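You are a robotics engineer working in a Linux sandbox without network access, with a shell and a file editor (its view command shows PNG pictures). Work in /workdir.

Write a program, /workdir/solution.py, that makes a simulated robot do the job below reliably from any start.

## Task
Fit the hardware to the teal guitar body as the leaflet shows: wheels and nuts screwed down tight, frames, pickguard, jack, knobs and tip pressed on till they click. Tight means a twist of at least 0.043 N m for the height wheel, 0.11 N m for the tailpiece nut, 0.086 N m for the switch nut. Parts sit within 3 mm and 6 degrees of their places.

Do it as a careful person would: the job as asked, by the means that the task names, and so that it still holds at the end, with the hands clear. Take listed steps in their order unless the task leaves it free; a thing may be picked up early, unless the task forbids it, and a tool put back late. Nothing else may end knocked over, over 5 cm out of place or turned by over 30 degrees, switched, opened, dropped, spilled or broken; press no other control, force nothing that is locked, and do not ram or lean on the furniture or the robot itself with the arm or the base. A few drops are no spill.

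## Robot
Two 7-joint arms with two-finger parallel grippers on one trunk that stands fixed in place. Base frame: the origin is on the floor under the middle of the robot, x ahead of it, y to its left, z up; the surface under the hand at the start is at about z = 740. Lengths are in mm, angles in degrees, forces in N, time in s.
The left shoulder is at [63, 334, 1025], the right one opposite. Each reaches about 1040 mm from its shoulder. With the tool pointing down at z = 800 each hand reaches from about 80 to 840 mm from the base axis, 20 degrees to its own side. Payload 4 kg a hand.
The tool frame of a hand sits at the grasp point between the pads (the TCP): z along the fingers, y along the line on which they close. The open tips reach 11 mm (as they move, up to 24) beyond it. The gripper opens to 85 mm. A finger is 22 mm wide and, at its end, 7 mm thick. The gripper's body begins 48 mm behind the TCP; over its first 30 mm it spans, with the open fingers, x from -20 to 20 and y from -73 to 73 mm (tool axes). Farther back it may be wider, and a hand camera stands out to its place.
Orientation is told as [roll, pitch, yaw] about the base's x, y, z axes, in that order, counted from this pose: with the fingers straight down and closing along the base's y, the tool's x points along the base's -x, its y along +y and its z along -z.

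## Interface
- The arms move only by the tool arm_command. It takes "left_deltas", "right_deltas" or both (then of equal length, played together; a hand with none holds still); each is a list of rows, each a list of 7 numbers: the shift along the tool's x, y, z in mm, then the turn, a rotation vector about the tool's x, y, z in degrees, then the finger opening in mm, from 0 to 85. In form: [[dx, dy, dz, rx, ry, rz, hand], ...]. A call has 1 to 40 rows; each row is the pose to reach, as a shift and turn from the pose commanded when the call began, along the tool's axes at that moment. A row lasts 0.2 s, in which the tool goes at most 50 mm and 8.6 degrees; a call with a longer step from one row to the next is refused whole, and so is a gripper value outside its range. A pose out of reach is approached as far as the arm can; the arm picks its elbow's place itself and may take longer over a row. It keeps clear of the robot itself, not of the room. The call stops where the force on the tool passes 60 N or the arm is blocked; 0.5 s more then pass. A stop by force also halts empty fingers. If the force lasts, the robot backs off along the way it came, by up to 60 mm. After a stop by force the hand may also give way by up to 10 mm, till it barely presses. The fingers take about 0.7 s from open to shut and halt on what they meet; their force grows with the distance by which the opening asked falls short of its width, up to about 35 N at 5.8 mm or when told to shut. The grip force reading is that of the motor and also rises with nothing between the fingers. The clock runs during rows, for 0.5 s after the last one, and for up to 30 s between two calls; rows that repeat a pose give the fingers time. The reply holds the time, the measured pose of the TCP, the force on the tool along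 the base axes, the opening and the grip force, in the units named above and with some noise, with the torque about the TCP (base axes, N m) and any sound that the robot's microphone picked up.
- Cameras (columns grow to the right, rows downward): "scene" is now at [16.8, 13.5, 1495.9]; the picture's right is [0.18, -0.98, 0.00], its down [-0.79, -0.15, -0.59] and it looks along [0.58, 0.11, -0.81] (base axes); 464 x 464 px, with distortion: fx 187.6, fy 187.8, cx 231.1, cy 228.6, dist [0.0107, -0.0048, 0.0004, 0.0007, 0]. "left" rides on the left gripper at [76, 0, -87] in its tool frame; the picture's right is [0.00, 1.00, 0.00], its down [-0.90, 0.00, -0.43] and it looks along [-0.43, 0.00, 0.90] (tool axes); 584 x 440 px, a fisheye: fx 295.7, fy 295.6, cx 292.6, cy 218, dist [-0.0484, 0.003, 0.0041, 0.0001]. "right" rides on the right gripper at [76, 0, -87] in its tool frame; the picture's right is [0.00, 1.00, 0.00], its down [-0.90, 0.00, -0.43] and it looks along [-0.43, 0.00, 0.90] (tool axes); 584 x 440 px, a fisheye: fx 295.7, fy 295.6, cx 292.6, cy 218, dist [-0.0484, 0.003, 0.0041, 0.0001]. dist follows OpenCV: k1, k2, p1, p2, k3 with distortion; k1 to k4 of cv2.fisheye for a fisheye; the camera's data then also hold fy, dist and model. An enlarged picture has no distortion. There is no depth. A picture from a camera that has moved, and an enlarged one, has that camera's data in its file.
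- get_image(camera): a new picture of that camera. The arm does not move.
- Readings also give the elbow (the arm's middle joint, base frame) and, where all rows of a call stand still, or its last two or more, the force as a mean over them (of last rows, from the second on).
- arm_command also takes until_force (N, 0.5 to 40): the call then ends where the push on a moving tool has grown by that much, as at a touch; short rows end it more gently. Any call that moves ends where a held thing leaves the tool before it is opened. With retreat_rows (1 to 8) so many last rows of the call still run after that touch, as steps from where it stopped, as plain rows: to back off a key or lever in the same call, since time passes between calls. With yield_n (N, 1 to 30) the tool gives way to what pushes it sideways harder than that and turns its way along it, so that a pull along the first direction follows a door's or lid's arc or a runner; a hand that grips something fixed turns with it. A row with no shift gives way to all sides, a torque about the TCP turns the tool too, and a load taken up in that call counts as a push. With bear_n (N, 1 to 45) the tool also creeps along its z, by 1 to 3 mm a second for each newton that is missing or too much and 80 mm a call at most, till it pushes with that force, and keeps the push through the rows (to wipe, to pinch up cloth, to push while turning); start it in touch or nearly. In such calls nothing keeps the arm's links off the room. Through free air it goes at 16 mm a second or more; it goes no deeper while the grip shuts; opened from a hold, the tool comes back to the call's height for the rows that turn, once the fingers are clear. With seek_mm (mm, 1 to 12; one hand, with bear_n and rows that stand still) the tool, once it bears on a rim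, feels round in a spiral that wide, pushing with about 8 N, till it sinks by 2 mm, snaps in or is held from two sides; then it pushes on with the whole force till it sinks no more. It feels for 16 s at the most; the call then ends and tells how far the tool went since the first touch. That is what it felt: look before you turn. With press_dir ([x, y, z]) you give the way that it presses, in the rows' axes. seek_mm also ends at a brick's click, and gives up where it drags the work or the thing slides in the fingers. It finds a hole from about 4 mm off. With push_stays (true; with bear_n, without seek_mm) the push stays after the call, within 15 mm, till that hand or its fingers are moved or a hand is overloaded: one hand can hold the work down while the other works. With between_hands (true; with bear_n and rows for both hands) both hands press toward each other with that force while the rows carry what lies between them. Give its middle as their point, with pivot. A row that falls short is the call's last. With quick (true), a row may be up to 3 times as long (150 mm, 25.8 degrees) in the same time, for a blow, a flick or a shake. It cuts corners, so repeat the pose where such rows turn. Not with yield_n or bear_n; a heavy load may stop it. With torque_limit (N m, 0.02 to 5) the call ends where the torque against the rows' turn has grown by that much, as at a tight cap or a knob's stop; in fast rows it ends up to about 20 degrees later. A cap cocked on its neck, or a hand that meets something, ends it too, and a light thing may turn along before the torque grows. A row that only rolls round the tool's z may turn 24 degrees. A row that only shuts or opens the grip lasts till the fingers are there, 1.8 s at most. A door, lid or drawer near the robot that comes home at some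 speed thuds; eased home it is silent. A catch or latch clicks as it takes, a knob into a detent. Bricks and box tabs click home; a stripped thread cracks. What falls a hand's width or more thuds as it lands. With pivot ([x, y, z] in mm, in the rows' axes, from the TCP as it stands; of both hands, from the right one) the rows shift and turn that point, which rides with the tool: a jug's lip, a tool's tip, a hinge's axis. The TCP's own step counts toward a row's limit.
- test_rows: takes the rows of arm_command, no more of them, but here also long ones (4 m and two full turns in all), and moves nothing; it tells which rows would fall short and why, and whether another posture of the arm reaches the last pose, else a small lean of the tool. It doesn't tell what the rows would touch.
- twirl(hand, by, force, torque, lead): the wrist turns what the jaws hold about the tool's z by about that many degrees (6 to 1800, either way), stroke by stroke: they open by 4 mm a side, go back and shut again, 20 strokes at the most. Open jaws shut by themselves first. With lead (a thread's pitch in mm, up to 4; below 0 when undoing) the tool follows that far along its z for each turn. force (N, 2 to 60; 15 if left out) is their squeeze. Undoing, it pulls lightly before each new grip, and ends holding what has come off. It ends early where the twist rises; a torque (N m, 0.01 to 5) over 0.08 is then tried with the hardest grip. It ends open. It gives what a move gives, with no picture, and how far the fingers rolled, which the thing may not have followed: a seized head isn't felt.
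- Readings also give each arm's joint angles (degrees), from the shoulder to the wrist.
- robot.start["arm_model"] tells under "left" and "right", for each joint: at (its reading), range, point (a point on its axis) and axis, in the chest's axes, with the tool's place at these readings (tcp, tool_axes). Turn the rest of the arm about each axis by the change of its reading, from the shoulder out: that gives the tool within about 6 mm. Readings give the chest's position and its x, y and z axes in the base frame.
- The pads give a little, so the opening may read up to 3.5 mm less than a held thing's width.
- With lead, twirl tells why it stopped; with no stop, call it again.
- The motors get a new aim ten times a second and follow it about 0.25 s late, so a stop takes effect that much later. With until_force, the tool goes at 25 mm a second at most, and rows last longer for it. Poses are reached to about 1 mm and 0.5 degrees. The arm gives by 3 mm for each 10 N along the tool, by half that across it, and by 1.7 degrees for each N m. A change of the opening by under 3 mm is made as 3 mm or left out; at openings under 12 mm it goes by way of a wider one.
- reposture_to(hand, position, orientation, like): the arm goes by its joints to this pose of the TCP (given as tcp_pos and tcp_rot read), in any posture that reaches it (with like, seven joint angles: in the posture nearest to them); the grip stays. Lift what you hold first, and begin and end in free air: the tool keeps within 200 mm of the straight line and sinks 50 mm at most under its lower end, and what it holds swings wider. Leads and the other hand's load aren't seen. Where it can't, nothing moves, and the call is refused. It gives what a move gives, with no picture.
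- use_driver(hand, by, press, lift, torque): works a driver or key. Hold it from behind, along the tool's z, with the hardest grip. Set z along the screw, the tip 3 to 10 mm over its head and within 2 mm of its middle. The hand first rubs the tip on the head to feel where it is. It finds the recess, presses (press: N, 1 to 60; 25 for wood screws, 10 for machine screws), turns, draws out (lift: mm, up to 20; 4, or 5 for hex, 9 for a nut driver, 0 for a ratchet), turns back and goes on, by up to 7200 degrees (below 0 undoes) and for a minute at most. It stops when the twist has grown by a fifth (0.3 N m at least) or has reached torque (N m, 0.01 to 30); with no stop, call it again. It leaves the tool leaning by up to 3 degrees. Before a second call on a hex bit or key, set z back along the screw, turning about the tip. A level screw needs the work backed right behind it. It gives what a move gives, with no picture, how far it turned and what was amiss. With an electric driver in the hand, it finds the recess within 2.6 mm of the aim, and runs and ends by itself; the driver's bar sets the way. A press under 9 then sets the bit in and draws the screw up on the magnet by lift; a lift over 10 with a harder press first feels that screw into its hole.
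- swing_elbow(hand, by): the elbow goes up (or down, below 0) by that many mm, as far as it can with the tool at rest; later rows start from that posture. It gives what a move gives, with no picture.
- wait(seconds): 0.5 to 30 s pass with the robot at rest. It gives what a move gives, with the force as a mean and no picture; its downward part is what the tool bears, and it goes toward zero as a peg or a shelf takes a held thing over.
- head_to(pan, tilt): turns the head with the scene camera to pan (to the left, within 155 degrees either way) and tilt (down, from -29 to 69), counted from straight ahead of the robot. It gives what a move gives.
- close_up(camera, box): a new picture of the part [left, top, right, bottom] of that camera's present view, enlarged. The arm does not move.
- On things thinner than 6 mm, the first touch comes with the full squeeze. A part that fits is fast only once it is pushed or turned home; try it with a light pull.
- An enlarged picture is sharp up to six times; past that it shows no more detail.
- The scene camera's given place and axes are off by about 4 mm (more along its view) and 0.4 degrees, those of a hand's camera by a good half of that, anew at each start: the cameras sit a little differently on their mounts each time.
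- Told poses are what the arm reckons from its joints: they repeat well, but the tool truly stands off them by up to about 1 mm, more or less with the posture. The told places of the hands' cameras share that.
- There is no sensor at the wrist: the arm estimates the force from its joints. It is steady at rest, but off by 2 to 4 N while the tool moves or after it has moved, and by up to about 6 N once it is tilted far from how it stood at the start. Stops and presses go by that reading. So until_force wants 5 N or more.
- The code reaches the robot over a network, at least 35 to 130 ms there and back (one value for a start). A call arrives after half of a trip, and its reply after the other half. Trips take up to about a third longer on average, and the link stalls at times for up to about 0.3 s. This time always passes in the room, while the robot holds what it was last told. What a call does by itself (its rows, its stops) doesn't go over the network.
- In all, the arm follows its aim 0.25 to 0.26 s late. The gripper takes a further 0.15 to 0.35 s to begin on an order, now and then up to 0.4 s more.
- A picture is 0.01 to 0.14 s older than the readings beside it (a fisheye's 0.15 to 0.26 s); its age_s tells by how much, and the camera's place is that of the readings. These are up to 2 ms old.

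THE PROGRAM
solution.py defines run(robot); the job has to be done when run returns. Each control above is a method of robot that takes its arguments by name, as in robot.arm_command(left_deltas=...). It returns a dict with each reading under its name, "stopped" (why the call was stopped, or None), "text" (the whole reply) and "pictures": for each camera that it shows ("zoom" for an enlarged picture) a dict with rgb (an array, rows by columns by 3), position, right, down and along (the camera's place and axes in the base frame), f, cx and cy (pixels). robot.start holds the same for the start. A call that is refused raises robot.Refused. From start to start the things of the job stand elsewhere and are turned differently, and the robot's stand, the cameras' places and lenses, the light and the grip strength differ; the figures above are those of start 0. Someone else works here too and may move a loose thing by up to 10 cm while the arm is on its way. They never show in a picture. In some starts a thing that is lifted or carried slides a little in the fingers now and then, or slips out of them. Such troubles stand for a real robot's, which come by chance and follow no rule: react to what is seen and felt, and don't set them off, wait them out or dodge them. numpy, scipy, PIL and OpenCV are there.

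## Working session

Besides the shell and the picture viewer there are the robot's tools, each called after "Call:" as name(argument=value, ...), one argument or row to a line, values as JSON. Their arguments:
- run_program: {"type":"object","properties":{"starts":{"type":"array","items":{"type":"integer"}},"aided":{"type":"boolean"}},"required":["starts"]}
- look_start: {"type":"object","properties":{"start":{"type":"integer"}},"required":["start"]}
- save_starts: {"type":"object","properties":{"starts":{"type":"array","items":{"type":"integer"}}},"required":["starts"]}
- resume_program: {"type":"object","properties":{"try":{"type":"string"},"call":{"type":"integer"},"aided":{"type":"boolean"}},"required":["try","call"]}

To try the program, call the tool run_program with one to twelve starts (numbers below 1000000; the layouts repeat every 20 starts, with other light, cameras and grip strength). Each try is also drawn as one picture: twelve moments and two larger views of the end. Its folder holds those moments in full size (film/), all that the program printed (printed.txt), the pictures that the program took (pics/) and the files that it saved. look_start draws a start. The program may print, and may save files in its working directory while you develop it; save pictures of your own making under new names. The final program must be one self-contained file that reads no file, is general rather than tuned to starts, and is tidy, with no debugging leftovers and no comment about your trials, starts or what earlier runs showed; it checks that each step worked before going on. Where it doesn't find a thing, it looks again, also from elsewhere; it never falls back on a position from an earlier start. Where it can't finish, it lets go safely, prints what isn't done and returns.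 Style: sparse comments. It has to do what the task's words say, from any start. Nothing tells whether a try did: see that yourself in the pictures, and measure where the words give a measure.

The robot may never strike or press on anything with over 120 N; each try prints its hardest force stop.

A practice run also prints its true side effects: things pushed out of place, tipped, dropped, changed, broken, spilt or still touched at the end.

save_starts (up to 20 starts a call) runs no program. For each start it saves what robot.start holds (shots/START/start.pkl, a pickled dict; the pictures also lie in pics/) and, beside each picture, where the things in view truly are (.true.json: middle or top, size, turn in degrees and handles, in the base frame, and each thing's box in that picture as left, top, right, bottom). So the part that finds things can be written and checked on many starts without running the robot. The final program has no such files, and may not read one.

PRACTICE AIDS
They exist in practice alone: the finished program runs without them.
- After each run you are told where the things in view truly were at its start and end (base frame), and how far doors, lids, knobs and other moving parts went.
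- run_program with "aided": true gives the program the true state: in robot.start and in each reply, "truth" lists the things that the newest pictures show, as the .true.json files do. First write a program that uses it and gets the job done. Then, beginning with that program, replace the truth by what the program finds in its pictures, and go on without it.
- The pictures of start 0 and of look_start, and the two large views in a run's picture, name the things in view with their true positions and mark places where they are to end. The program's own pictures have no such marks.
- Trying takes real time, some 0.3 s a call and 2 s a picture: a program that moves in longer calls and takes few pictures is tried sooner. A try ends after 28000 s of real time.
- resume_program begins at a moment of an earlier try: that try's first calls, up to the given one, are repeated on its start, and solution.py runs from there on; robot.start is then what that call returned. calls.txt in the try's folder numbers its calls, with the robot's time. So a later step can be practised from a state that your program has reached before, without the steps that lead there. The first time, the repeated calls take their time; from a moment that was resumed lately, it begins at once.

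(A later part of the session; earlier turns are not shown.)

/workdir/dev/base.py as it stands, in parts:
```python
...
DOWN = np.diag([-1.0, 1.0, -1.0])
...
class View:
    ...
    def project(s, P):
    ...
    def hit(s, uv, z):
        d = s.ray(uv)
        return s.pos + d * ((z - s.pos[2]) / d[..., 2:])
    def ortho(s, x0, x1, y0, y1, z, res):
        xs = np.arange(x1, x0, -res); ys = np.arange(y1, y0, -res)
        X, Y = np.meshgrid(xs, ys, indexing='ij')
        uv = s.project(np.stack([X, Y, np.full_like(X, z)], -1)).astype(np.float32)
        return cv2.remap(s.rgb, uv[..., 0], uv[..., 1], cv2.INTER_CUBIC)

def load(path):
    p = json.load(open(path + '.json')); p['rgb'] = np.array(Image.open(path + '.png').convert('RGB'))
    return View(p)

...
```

```bash
cd /workdir/dev && grep touch85 ../runs/008_start0/printed.txt | cut -c1-420;  grep touch ../runs/008_start0/printed.txt | tail -8 | cut -c1-90; cat > ba.py <<'E'
from base import *
from scipy.optimize import least_squares
out=pickle.load(open('../runs/008_start0/out.pkl','rb'))
sift=cv2.SIFT_create(contrastThreshold=0.02)
cal={}
def corrected(v,x):
    w=View.__new__(View); w.__dict__.update(v.__dict__)
    w.pos=v.pos+v.R@x[:3]; w.R=v.R@Rot.from_rotvec(x[3:6],degrees=True).as_matrix()
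    if len(x)>6:
        w.f=v.f*(1+x[6]/100)
    return w
if __name__=='__main__':
  for side,C in (('left',[555,420]),('right',[555,-290])):
    S=[o for o in out if o['name']=='wood' and o['side']==side]
    V=[View(o['pic']) for o in S]; F=[]
    for o,v in zip(S,V):
        res=0.25
        im=v.ortho(C[0]-70,C[0]+70,C[1]-70,C[1]+70,740,res)
        g=np.log(im.astype(np.float32).sum(2)+30); g=cv2.GaussianBlur(g,(0,0),1.2)-cv2.GaussianBlur(g,(0,0),10)
        g=np.clip(128+g*1500,0,255).astype(np.uint8)
        k,d=sift.detectAndCompute(g,None)
        pt=np.array([a.pt for a in k])
        P=np.stack([C[0]+70-pt[:,1]*res,C[1]+70-pt[:,0]*res,np.full(len(pt),740.)],1)
        F.append((P,v.project(P),d))
    print([np.round(o['R'].T@(v.pos-o['p']),1).tolist() for o,v in zip(S,V)][:5])
    M=[]
    for i in range(len(V)):
        for j in range(i):
            m=cv2.BFMatcher().knnMatch(F[i][2],F[j][2],k=2)
            m=np.array([(a.queryIdx,a.trainIdx) for a,b in m if a.distance<0.7*b.distance])
            d=F[i][0][m[:,0]]-F[j][0][m[:,1]]; ok=np.linalg.norm(d-np.median(d,0),axis=1)<1.5
            m=m[ok][:150:1] if ok.sum()<150 else m[ok][np.linspace(0,ok.sum()-1,150).astype(int)]
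            M.append((i,j,F[i][1][m[:,0]],F[j][1][m[:,1]]))
    print(side,[len(m[2]) for m in M][:20])
    def res(x,sel,usef,per=False):
        W=[corrected(v,np.r_[x[:6],x[6]*usef]) for v in V]
        if per:
            for k,w in enumerate(W):
                w.pos=w.pos+x[8+3*k:11+3*k]
        r=[(W[i].hit(a,740+x[7])-W[j].hit(b,740+x[7]))[:,:2].ravel() for i,j,a,b in M if i in sel and j in sel]
        return np.concatenate(r+[x[:8]*1e-3,x[8:]*0.3])
    for sel,uf in ((range(5),0),(range(11),0),(range(11),1)):
        s=least_squares(res,np.zeros(8),args=(sel,uf),loss='soft_l1',f_scale=0.1)
        print(s.x.round(3),np.median(abs(s.fun)))
        if uf==0: cal[side]=s.x[:6]
    s=least_squares(res,np.zeros(8+33),args=(range(11),0,True),loss='soft_l1',f_scale=0.1)
    print(s.x[:8].round(3),np.median(abs(s.fun)),s.x[8:].reshape(-1,3).T.round(2))
  pickle.dump(cal,open('cal0.pkl','wb'))
  ims=[np.array(Image.fromarray(o['pic']['rgb']).resize((400,400))) for o in out if o['name']=='finger' and o['side']=='left']
  Image.fromarray(np.vstack([np.hstack([ims[i] for i in r]) for r in ((0,1,6),(7,10,14))])).save('../pics/t.png')
E
python3 ba.py
```

```text
touch85 t 40.7 [555.6, 419.5, 750.6] [0.0, 0.1, -90.2] F [0.8, 1.3, 2.5] M [-0.45, 0.17, 0.07] w 85.3 0.1 stopped in row 34 (left hand): the force on the tool changed by as much as was asked; the commanded pose now lies on the row's line, as far along as the tool got ["left joints allow a turn about the tool's z of: [300.0, -150.0]", "stopped in row 34 (left hand): the force on the tool changed by as much as was aske
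touch85 t 169.4 [555.3, -289.9, 758.0] [0.3, -0.2, -89.8] F [-1.9, 0.5, 1.5] M [-0.03, -0.26, 0.03] w 85.3 1.0 stopped in row 27 (right hand): the force on the tool changed by as much as was asked; the commanded pose now lies on the row's line, as far along as the tool got ["right joints allow a turn about the tool's z of: [310.0, -140.0]", "stopped in row 27 (right hand): the force on the tool changed by as much as 
touch85 t 169.4 [555.3, -289.9, 758.0] [0.3, -0.2, -89.8] F [-1.9, 0.5, 1.5] M [-0.03, -0.
touch70 t 179.9 [554.8, -289.9, 756.3] [-0.1, -0.3, -90.4] F [-1.2, -0.2, 0.2] M [-0.04, -
touch55 t 189.6 [554.8, -289.7, 760.1] [-0.1, 0.1, -89.9] F [1.1, 1.4, 0.1] M [-0.2, 0.15,
touch40 t 198.9 [555.6, -290.3, 762.6] [0.1, 0.1, -90.2] F [-0.2, 0.7, 0.6] M [-0.15, -0.0
touch28 t 207.8 [555.1, -290.1, 763.8] [-0.2, -0.1, -90.2] F [-1.2, -1.9, 1.2] M [0.29, -0
touch18 t 217.0 [555.8, -289.6, 764.4] [-0.3, -0.1, -90.2] F [-1.5, -1.7, -0.5] M [0.3, -0
touch10 t 225.8 [555.3, -290.4, 764.2] [0.1, 0.0, -90.2] F [-0.9, 0.8, 0.1] M [-0.1, -0.22
touch0 t 234.7 [554.7, -289.8, 764.0] [0.2, 0.0, -90.2] F [0.0, 0.4, -0.7] M [-0.01, 0.01,
[[75.2, 0.7, -86.7], [76.6, 0.7, -87.2], [76.5, -0.0, -87.1], [75.9, -1.1, -86.9], [74.9, -1.1, -87.1]]
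left [150, 150, 150, 150, 150, 150, 150, 150, 150, 150, 150, 150, 150, 150, 150, 150, 150, 150, 150, 150]
[-22.527  14.526  -7.892  -0.139   7.836 -16.553   0.     28.153] 0.1023738658904847
[-0.469 -0.814 -2.018  0.003 -0.133  0.046  0.     0.068] 0.14236783667752206
[-0.447 -0.805 -1.879  0.006 -0.14   0.048 -0.084  0.07 ] 0.14227550232374142
[ 8.89000e-01  3.09960e+01  1.05763e+02 -3.40000e-02 -1.36000e-01
  8.50000e-02  0.00000e+00  7.10070e+01] 0.0018867917609668439 [[-2.000e-01 -9.900e-01 -1.000e-01  7.700e-01  2.400e-01 -3.762e+01
  -1.900e-01 -3.100e-01  1.600e-01  1.763e+01  3.835e+01]
 [-9.100e-01  1.000e-01  9.000e-01 -1.100e-01  8.000e-02 -2.923e+01
  -9.000e-02  1.490e+00 -5.100e-01 -3.000e-02  2.917e+01]
 [ 8.000e-01  3.400e-01  7.300e-01  8.100e-01  7.200e-01 -5.752e+01
  -8.820e+00 -8.020e+00 -9.330e+00 -8.680e+00  2.600e-01]]
[[75.4, 0.2, -87.8], [75.9, 0.3, -87.8], [76.0, 0.1, -87.9], [75.9, -0.1, -88.2], [75.4, -0.1, -87.9]]
right [150, 150, 150, 150, 150, 150, 150, 150, 150, 150, 150, 150, 150, 150, 150, 150, 150, 150, 150, 150]
[-7.127  0.337 15.005  0.036  2.564 -5.265 -0.     0.372] 0.1434331884499329
[-0.059  0.446 -3.909  0.076  0.045  0.031  0.     1.186] 0.14329130546079227
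[ 0.011  0.474 -3.435  0.086  0.023  0.033 -0.285  1.192] 0.14318237677264278
[ 3.50000e-01  3.02050e+01  1.06761e+02  4.60000e-02  7.30000e-02
 -4.90000e-02 -0.00000e+00  7.05910e+01] 0.0019365931143511261 [[-2.600e-01 -2.200e-01  6.000e-02  5.600e-01  3.000e-02 -3.829e+01
  -1.100e-01 -7.000e-02 -1.600e-01  1.821e+01  3.971e+01]
 [-8.700e-01 -5.000e-02 -4.000e-02  4.200e-01 -1.600e-01 -2.826e+01
   2.000e-01  6.700e-01 -4.600e-01  9.000e-02  2.850e+01]
 [ 5.000e-01  2.000e-01  1.190e+00  4.600e-01  1.110e+00 -5.792e+01
  -9.130e+00 -8.160e+00 -9.460e+00 -9.470e+00  7.800e-01]]
```

View /workdir/pics/t.png

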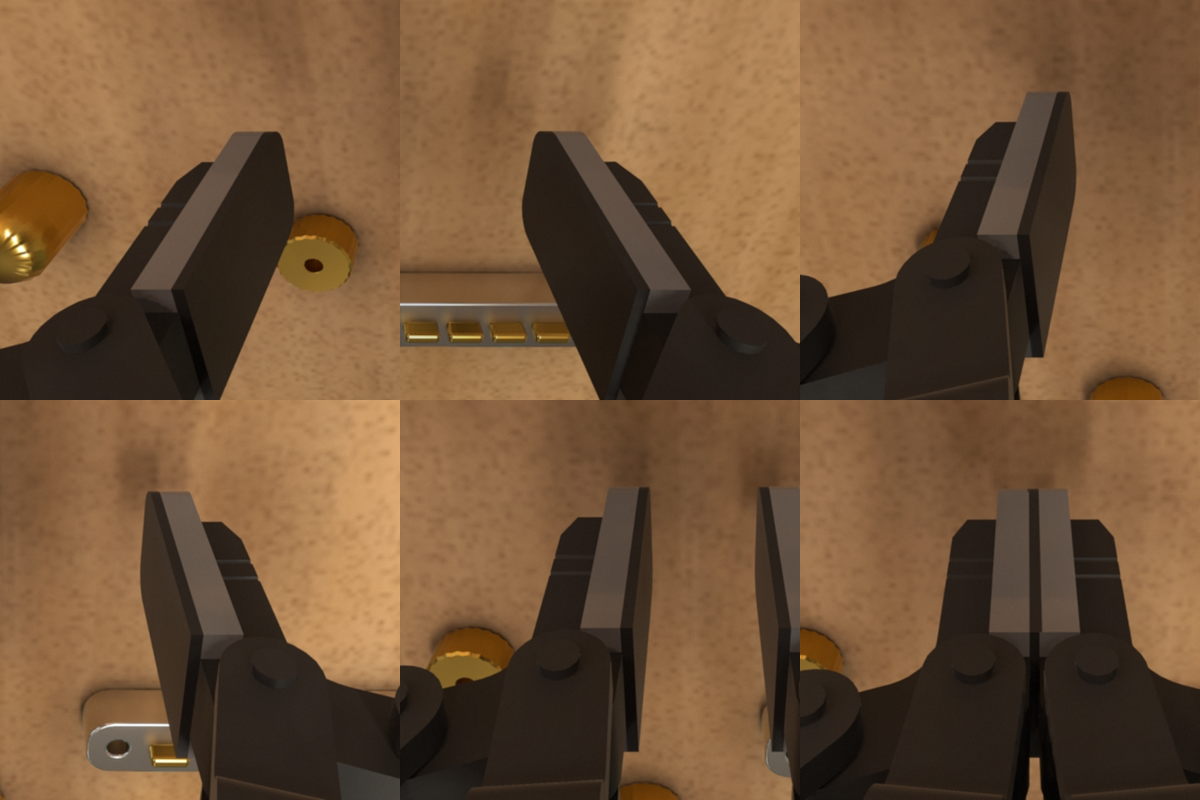

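```bash
cd /workdir/dev && cat > t.py <<'E'
from base import *
np.set_printoptions(suppress=True,linewidth=200)
out=pickle.load(open('../runs/008_start0/out.pkl','rb'))
for side in ('left','right'):
    R0=None; last=None; k=0
    for o in out:
        if o['side']!=side: continue
        v=View(o['pic'])
        k=k+1 if last is not None and np.allclose(last,o['p']) else 0; last=o['p']
        if R0 is None: R0=o['R'].T@v.R
        if k in (0,1,6) and (side=='left' or o['name']=='wood') and not(o['name']=='finger' and o['w']<60): print(o['name'],k,o['p'],(v.pos-o['p']-o['R']@[76,0,-87]).round(2),Rot.from_matrix(v.R@(o['R']@R0).T).as_rotvec(degrees=True).round(2))
E
python3 t.py
```

```text
wood 0 [554.9 420.5 810. ] [ 1.07  0.05 -0.33] [ 0.  0. -0.]
wood 0 [555.5 419.6 810.1] [0.78 0.43 0.17] [ 0.08 -0.07  0.01]
wood 0 [555.1 419.8 809.9] [0.48 0.19 0.07] [-0.03 -0.18 -0.02]
wood 0 [554.9 420.3 810. ] [ 0.67  0.91 -0.1 ] [-0.16 -0.09 -0.04]
wood 0 [555.3 419.6 809.9] [1.32 0.89 0.13] [-0.21  0.03 -0.03]
wood 0 [594.1 450.5 870.1] [ 1.01  0.67 -0.23] [-0.15 -0.06 -0.  ]
wood 0 [555.8 420.4 820.1] [ 0.95  0.9  -0.27] [-0.15 -0.18 -0.06]
wood 0 [555.2 419.8 819.4] [0.84 0.49 0.01] [-0.09 -0.16 -0.08]
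wood 0 [554.7 420.3 820.3] [ 0.63  0.22 -0.18] [-0.07 -0.12  0.01]
wood 0 [535.5 419.8 820. ] [ 1.06  0.15 -0.09] [ 0.12 -0.08 -0.06]
wood 0 [514.8 389.9 810.2] [1.07 0.05 0.17] [ 0.11 -0.06 -0.03]
finger 0 [554.8 419.6 779.9] [1.04 0.05 0.07] [ 0.11 -0.11 -0.04]
finger 1 [554.8 419.6 779.9] [1.04 0.05 0.07] [ 0.11 -0.11 -0.04]
finger 0 [555.5 419.5 779.5] [ 1.1   0.05 -0.33] [ 0.11 -0.14 -0.03]
finger 1 [555.5 419.5 779.5] [ 1.1   0.05 -0.33] [ 0.11 -0.14 -0.02]
hole 0 [599.8 179.8 869.7] [ 1.18  0.35 -0.07] [ 0.04  0.01 -0.04]
t1 1 [599.8 179.8 869.7] [ 1.18  0.35 -0.07] [ 0.04  0.01 -0.04]
t1 0 [559.8 150.  870.6] [ 0.72  0.12 -0.03] [ 0.01 -0.2   0.03]
t2 1 [559.8 150.  870.6] [ 0.72  0.12 -0.03] [ 0.02 -0.2   0.04]
c1 6 [559.8 150.  870.6] [ 0.62  0.22 -0.23] [ 0.02 -0.18  0.06]
t1 0 [600.4 120.1 869.9] [0.8  0.75 0.23] [-0.18 -0.01 -0.04]
t2 1 [600.4 120.1 869.9] [0.8  0.75 0.23] [-0.19 -0.01 -0.04]
c1 6 [600.4 120.1 869.9] [0.9  0.75 0.23] [-0.19 -0.02 -0.03]
hole 0 [599.8  39.5 900. ] [0.77 0.66 0.  ] [-0.13 -0.12 -0.04]
t2 1 [599.8  39.5 900. ] [0.77 0.66 0.  ] [-0.14 -0.12 -0.05]
neck 6 [599.8  39.5 900. ] [0.77 0.66 0.3 ] [-0.15 -0.14 -0.06]
body 0 [ 520.   119.3 1030.8] [ 0.6   0.47 -0.2 ] [-0.07 -0.17  0.  ]
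wood 0 [ 555.4 -289.3  810.2] [ 0.54 -0.25  0.83] [0. 0. 0.]
wood 0 [ 555.1 -290.1  810.6] [ 0.28 -0.17  0.77] [ 0.01 -0.07 -0.07]
wood 0 [ 554.8 -289.8  809.6] [ 0.07 -0.07  0.87] [ 0.04 -0.11 -0.04]
wood 0 [ 554.7 -289.9  810.1] [-0.02  0.16  1.17] [-0.1  -0.11 -0.02]
wood 0 [ 555.5 -289.9  809.6] [0.25 0.61 0.94] [-0.11 -0.08 -0.01]
wood 0 [ 594.3 -260.5  870.4] [0.36 0.27 1.03] [-0.1  -0.12 -0.05]
wood 0 [ 555.4 -289.8  820. ] [-0.04  0.09  1.  ] [-0.08 -0.17 -0.01]
wood 0 [ 554.8 -290.2  819.5] [0.07 0.09 0.92] [ 0.02 -0.22 -0.09]
wood 0 [ 555.  -289.7  820.3] [ 0.18 -0.19  1.16] [ 0.02 -0.08 -0.05]
wood 0 [ 536.1 -290.5  820.5] [ 0.22 -0.07  1.  ] [ 0.07  0.03 -0.06]
wood 0 [ 514.1 -319.6  809.8] [ 0.37 -0.25  1.07] [ 0.09  0.03 -0.07]
```

```bash
cd /workdir/dev && python3 - <<'E'
s=open('ba.py').read()
a=s.index("    def res(x,sel"); 
s=s[:a]+"    pickle.dump(M,open('M_%s.pkl'%side,'wb'))\n"
open('ba.py','w').write(s)
E
python3 ba.py >/dev/null; cat > ba2.py <<'E'
from base import *
from scipy.optimize import least_squares
np.set_printoptions(suppress=True,linewidth=200,precision=3)
out=pickle.load(open('../runs/008_start0/out.pkl','rb'))
a=np.radians(25.5)
CR=np.array([[0,1,0],[-np.cos(a),0,-np.sin(a)],[-np.sin(a),0,np.cos(a)]]).T
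rv=lambda x:Rot.from_rotvec(x,degrees=True).as_matrix()
def mk(o,x,mode):
    w=View(o['pic'])
    if mode=='tcp':
        w.pos=o['p']+o['R']@([76,0,-87]+x[:3]); w.R=rv(x[8:11])@o['R']@rv(x[3:6])@CR
    else:
        w.pos=w.pos+o['R']@x[:3]; w.R=rv(x[8:11])@o['R']@rv(x[3:6])@o['R'].T@w.R
    w.f=w.f*(1+x[6]/100)
    return w
if __name__=='__main__':
  cal={}
  for side in ('left','right'):
    S=[o for o in out if o['name']=='wood' and o['side']==side]; M=pickle.load(open('M_%s.pkl'%side,'rb'))
    def res(x,mode,free):
        x=x*free
        W=[mk(o,x,mode) for o in S]
        if len(x)>11:
            for k,w in enumerate(W): w.pos=w.pos+x[11+3*k:14+3*k]
        r=[((W[j].project(W[i].hit(a[::3],740+x[7]))-b[::3])/W[j].f*170).ravel() for i,j,a,b in M]
        return np.concatenate(r+[x[:11]*1e-3,x[11:]*0.5])
    for mode in ('tcp','cam'):
        for free in ([1]*6+[0,1,0,0,0],[1]*6+[0,1,1,1,1],[1]*6+[0,1,1,1,1]+[1]*33):
            free=np.array(free)
            s=least_squares(res,np.zeros(len(free)),args=(mode,free),loss='soft_l1',f_scale=0.1)
            print(side,mode,s.x[:11],np.median(abs(s.fun)).round(4))
            if len(free)>11: print(s.x[11:].reshape(-1,3).T)
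            elif free[8]: cal[side,mode]=s.x
  pickle.dump(cal,open('cal0.pkl','wb'))
E
python3 ba2.py
```

```text
left tcp [ 1.268 -0.687 -1.568  0.128  0.105  0.118  0.    -0.526  0.     0.     0.   ] 0.1302
left tcp [  1.172  -0.601  -1.714   0.108   0.166   0.111 -13.958  -0.59    0.077   0.001  -0.126] 0.1206
left tcp [ 1.651 -0.759 -1.296  0.095 -0.026  0.106  0.678 -0.625 -0.022  0.001 -0.05 ] 0.0592
[[-0.088 -0.077 -0.045 -0.032  0.049  0.129  0.149 -0.09  -0.075  0.055  0.052]
 [-0.052  0.138 -0.049  0.12   0.11  -0.005 -0.035 -0.285 -0.074  0.156 -0.069]
 [-0.327  0.041 -0.015  0.171 -0.112 -0.067  0.129  0.11  -0.021 -0.172  0.158]]
left cam [ 1.67  -0.487 -1.458  0.096 -0.014  0.094  0.249  0.03   0.     0.     0.   ] 0.1292
left cam [ 1.552 -0.473 -1.492  0.11   0.018  0.105 10.006  0.081 -0.019  0.051  0.03 ] 0.1272
left cam [ 1.833 -0.507 -1.48   0.084 -0.045  0.153 11.567 -0.041  0.053  0.02   0.04 ] 0.0584
[[ 0.01   0.026  0.083  0.203 -0.003  0.066 -0.018 -0.182 -0.045 -0.164  0.008]
 [ 0.114 -0.229  0.174  0.01   0.131 -0.052 -0.281 -0.075  0.073  0.024 -0.008]
 [-0.147 -0.095 -0.028  0.198 -0.248 -0.14   0.27   0.071  0.129  0.007  0.019]]
right tcp [ 0.501 -0.34  -3.173 -0.011  0.143 -0.243  0.921  0.101  0.     0.     0.   ] 0.1376
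right tcp [  0.82   -0.444  -3.054  -0.061   0.055  -0.255 -10.058  -0.076   0.027  -0.141  -0.043] 0.1311
right tcp [ 0.774 -0.318 -2.977 -0.049  0.044 -0.111  5.934  0.181 -0.003  0.015  0.03 ] 0.0581
[[ 0.159 -0.164 -0.047 -0.036 -0.164  0.285 -0.2    0.207  0.105 -0.253  0.128]
 [-0.098 -0.027  0.063  0.1    0.134 -0.129 -0.314  0.035  0.021  0.05   0.027]
 [ 0.018 -0.087 -0.218 -0.02   0.164 -0.021  0.046  0.055 -0.047 -0.043  0.138]]
right cam [ 1.304 -0.046 -3.724 -0.053  0.075  0.016 -0.001  1.138  0.     0.     0.   ] 0.1217
right cam [  1.244  -0.136  -3.683  -0.047   0.08    0.031 -13.91    1.173   0.012   0.016   0.102] 0.1141
right cam [ 1.288 -0.38  -3.63  -0.075  0.046 -0.059 -0.137  1.318  0.066  0.091  0.124] 0.0569
[[ 0.097 -0.158 -0.018  0.083 -0.138  0.159 -0.091 -0.032  0.036 -0.079  0.149]
 [ 0.104  0.068  0.     0.311 -0.086 -0.004 -0.23   0.01  -0.023 -0.042 -0.038]
 [ 0.174  0.086 -0.175 -0.291  0.07  -0.032 -0.043  0.119 -0.119 -0.029  0.155]]
```

```bash
cd /workdir
cd dev && cat > rz.py <<'E'
from ba2 import *
cal=pickle.load(open('cal0.pkl','rb'))
CAL={'left':np.array([1.4,-0.7,-1.5,0.11,0.05,0.11,0,0,0,0,0]),'right':np.array([0.7,-0.35,-3.05,-0.04,0.08,-0.2,0,0,0,0,0])}
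CALC={'left':np.array([1.67,-0.487,-1.458,0.096,-0.014,0.094,0,0,0,0,0]),'right':np.array([1.304,-0.046,-3.724,-0.053,0.075,0.016,0,0,0,0,0])}
ZT={'left':-0.55,'right':0.1}; ZC={'left':0.03,'right':1.14}
o7=pickle.load(open('../runs/007_start0/out.pkl','rb'))
LEFT=('bridge','tail','plate','wheel','nut','knob','hole','tstud','bpost','pot')
def v7(n):
    side='left' if n.split('_')[0] in LEFT else 'right'
    w=mk(dict(pic=o7[n],R=DOWN),CALC[side],'cam'); w.pos[2]-=ZC[side]; return w
def v8(n,side):
    W=[mk(o,CAL[side],'tcp') for o in out if o['name']==n and o['side']==side]
    for w in W: w.pos[2]-=ZT[side]
    return W
def grad(v):
    if not hasattr(v,'g'):
        f=cv2.cvtColor(v.rgb.astype(np.float32)/255,cv2.COLOR_RGB2Lab)*[1,1.5,1.5]; f=cv2.GaussianBlur(f.astype(np.float32),(0,0),1.0)
        v.g=(cv2.Sobel(f,-1,1,0)/8,cv2.Sobel(f,-1,0,1)/8)
    return v.g
def score(V,P,T):
    s=0
    for v in V:
        a=v.project(P); t=v.project(P+T*0.1)-a; t/=np.linalg.norm(t,axis=-1,keepdims=True)
        sh=a.shape[:-1]; a=a.reshape(-1,sh[-1],2).astype(np.float32); t=t.reshape(a.shape)
        gx,gy=[cv2.remap(g,a[...,0],a[...,1],cv2.INTER_LINEAR) for g in grad(v)]
        e=np.linalg.norm(gx*t[...,1:]-gy*t[...,:1],axis=-1)
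        s=s+np.sqrt(e).mean(-1).reshape(sh[:-1])
    return s/len(V)
A=np.linspace(0,2*np.pi,48,endpoint=False); U=np.stack([np.cos(A),np.sin(A),0*A],1); TT=np.stack([-np.sin(A),np.cos(A),0*A],1)
def circ(V,x,y,z,r):
    x,y,z,r=np.broadcast_arrays(x,y,z,r)
    P=np.stack([x,y,z],-1)[...,None,:]+r[...,None,None]*U
    return score(V,P,np.broadcast_to(TT,P.shape))
def best(V,c,span):
    from scipy.optimize import minimize
    rng=np.random.default_rng(0); c=np.array(c,float); X=c+rng.uniform(-1,1,(25000,4))*span
    s=circ(V,*X.T); R=[]
    for i in np.argsort(-s)[:5]:
        m=minimize(lambda q:-circ(V,*q[:,None])[0],X[i],method='Nelder-Mead',options=dict(initial_simplex=X[i]+np.r_[np.zeros((1,4)),np.eye(4)*0.15],xatol=0.01,fatol=0.001)); R.append((m.fun,m.x))
    return min(R,key=lambda a:a[0])[1]
def hough(V,c,rmax,z0,z1,name):
    r,z=np.meshgrid(np.arange(0,rmax,0.1),np.arange(z1,z0,-0.1))
    h=np.vstack([circ(V,c[0],c[1],z[i:i+100],r[i:i+100]) for i in range(0,len(z),100)])
    from scipy.ndimage import maximum_filter
    pk=np.argwhere((h==maximum_filter(h,5))&(r>0.9)); pk=sorted(pk,key=lambda p:-h[tuple(p)])[:10]
    print('   ',' '.join('(r%.1f z%.1f %.2f)'%(r[tuple(p)],z[tuple(p)],h[tuple(p)]) for p in pk))
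if __name__=='__main__':
  for n,c,sp,z1 in (('wheel',[505,376,748,8],[2,2,.5,.3],750),('nut',[576,557,753,7.1],[2,2,1.5,.5],756),('ring',[721,-400,754,16.3],[2,2,.5,.4],758),('jack',[637,-408,762,7.7],[2,2,.5,.5],764),('snut',[496,-379,748,9],[2,2,.5,.4],750),('tip',[741,-310,757,4],[2,2,1.5,.5],760)):
    V=[v7(n+'_top'),v7(n+'_side')]; c=best(V,c,sp); print(n,c); hough(V,c,19 if n=='ring' else 13,738,z1,n)
  for n,c,sp in (('hole',[677,213,785,7],[4,4,3,1]),('t1',[559,137,788,8],[3,3,3,1]),('t2',[641,137,788,8],[3,3,3,1]),('b1',[563,85,786,5.6],[3,3,3,1]),('b2',[637,85,786,5.6],[3,3,3,1]),('sw',[691,-65,794,5],[4,4,4,1]),('g1',[521,17,791,5.5],[3,3,3,1]),('g2',[521,-60,791,5.5],[3,3,3,1]),('p1',[496,223,802,2],[4,5,5,.5]),('p2',[496,180,802,2],[4,5,5,.5]),('p3',[496,135,802,2],[4,5,5,.5]),('p4',[496,91,802,2],[4,5,5,.5])):
    for side in ('left','right'):
        V=v8(n,side)
        if len(V)<2: continue
        b=best(V,c,sp); print(n,side,len(V),b)
        if n in('t1','b1','sw','g2','p3'): hough(V,b,10,780,815,n)
E
python3 rz.py
```

```text
wheel [506.285 376.936 748.605   8.335]
    (r2.3 z748.4 3.67) (r8.3 z748.6 2.94) (r8.4 z747.6 2.54) (r8.8 z748.1 2.17) (r2.0 z744.6 1.92) (r9.1 z741.5 1.86) (r2.0 z742.4 1.84) (r2.0 z743.7 1.80) (r2.1 z741.3 1.80) (r8.8 z744.5 1.72)
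nut [576.871 556.743 753.018   7.047]
    (r7.0 z753.0 2.69) (r8.9 z750.0 1.47) (r7.3 z748.3 1.41) (r7.0 z748.0 1.40) (r8.8 z739.8 1.32) (r8.8 z739.2 1.24) (r2.7 z743.8 1.18) (r8.3 z738.6 1.17) (r9.4 z750.6 1.17) (r8.8 z738.3 1.14)
ring [ 721.707 -400.419  752.726   17.154]
    (r6.4 z753.5 3.63) (r17.2 z752.6 2.89) (r17.1 z752.9 2.88) (r5.5 z754.4 2.73) (r5.8 z752.4 2.21) (r16.6 z753.7 2.04) (r4.6 z755.8 1.64) (r4.8 z756.3 1.60) (r17.9 z748.8 1.26) (r18.5 z746.0 1.23)
jack [ 638.097 -407.618  761.718    7.58 ]
    (r3.1 z761.0 2.29) (r3.6 z761.6 2.12) (r7.6 z761.7 2.08) (r12.3 z752.8 2.07) (r7.7 z761.2 2.07) (r12.2 z751.1 2.06) (r3.7 z760.4 1.98) (r12.2 z753.8 1.90) (r3.8 z758.4 1.77) (r8.1 z757.8 1.73)
snut [ 496.887 -378.421  747.558    9.403]
    (r6.3 z748.1 2.55) (r9.4 z747.5 2.33) (r6.5 z744.4 1.76) (r6.3 z744.1 1.76) (r9.5 z745.2 1.75) (r6.1 z741.4 1.62) (r6.1 z742.2 1.61) (r9.9 z743.9 1.54) (r10.2 z740.8 1.46) (r6.2 z739.2 1.35)
tip [ 742.232 -309.225  756.947    4.044]
    (r4.0 z756.9 2.09) (r5.5 z740.3 1.26) (r2.8 z758.1 1.22) (r2.5 z755.5 1.17) (r5.4 z755.7 1.16) (r1.9 z752.0 1.15) (r5.7 z753.7 1.11) (r2.0 z758.7 1.05) (r4.1 z738.3 1.05) (r4.1 z738.8 1.04)
hole left 2 [672.851 210.585 787.126   7.177]
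t1 left 3 [556.788 132.411 789.303   7.833]
    (r3.0 z806.2 2.80) (r7.8 z789.3 2.48) (r7.5 z790.2 2.34) (r4.0 z804.6 1.90) (r4.0 z790.8 1.67) (r8.4 z788.2 1.37) (r4.1 z783.3 1.28) (r4.1 z795.0 1.28) (r4.4 z783.8 1.27) (r3.8 z782.7 1.25)
t1 right 3 [558.027 134.341 786.308   7.649]
    (r3.1 z802.6 1.81) (r7.7 z786.3 1.71) (r1.1 z799.8 1.53) (r8.0 z785.4 1.44) (r4.5 z783.3 1.43) (r4.3 z782.7 1.42) (r4.2 z782.4 1.42) (r3.8 z780.3 1.39) (r5.2 z789.0 1.36) (r4.1 z781.2 1.34)
t2 left 3 [638.705 132.442 790.138   7.527]
t2 right 2 [641.626 134.693 785.369   8.079]
b1 left 3 [560.844  82.302 788.505   5.849]
    (r5.9 z788.5 2.42) (r1.0 z812.4 2.19) (r5.5 z789.4 2.06) (r2.1 z810.8 1.86) (r2.1 z808.2 1.54) (r2.0 z789.7 1.46) (r2.1 z806.6 1.45) (r2.1 z805.0 1.42) (r2.1 z803.3 1.37) (r2.1 z799.6 1.34)
b1 right 3 [561.231  81.725 789.567   5.481]
    (r1.0 z812.4 2.75) (r5.5 z789.5 2.62) (r5.8 z788.4 2.51) (r2.1 z810.2 2.08) (r2.0 z789.7 1.87) (r2.1 z806.2 1.75) (r2.1 z807.0 1.73) (r2.1 z802.3 1.61) (r2.1 z803.1 1.61) (r2.1 z801.5 1.60)
b2 left 3 [634.754  82.625 788.594   5.557]
b2 right 2 [634.889  82.037 788.658   5.885]
sw right 2 [687.261 -63.598 790.174   5.201]
    (r5.2 z790.2 2.59) (r1.1 z804.7 2.41) (r2.1 z803.6 1.90) (r1.8 z788.8 1.88) (r1.4 z806.5 1.86) (r1.6 z787.8 1.84) (r6.0 z786.7 1.77) (r2.1 z801.2 1.76) (r1.1 z784.3 1.75) (r6.2 z788.2 1.74)
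g1 right 2 [520.39   15.031 792.728   5.978]
g2 right 2 [520.498 -59.7   792.633   5.973]
    (r2.0 z797.1 2.35) (r1.0 z798.2 2.12) (r6.0 z792.6 2.08) (r1.8 z796.4 1.87) (r5.6 z793.3 1.69) (r1.5 z795.7 1.63) (r6.1 z787.4 1.36) (r2.0 z793.0 1.21) (r2.8 z798.7 1.16) (r7.3 z789.1 1.11)
p1 left 2 [494.736 223.794 801.48    2.006]
p2 left 2 [494.981 179.859 801.751   2.006]
p3 left 2 [494.912 135.782 801.401   2.006]
    (r3.0 z800.3 3.58) (r2.0 z801.4 3.20) (r1.2 z797.9 1.93) (r3.0 z787.4 1.74) (r3.0 z795.9 1.39) (r3.1 z793.6 1.36) (r3.0 z797.3 1.20) (r1.2 z800.3 1.18) (r1.1 z784.7 1.15) (r3.1 z791.7 1.06)
p4 left 2 [494.924  91.9   801.356   2.003]
p4 right 2 [495.632  91.039 801.541   1.992]
```

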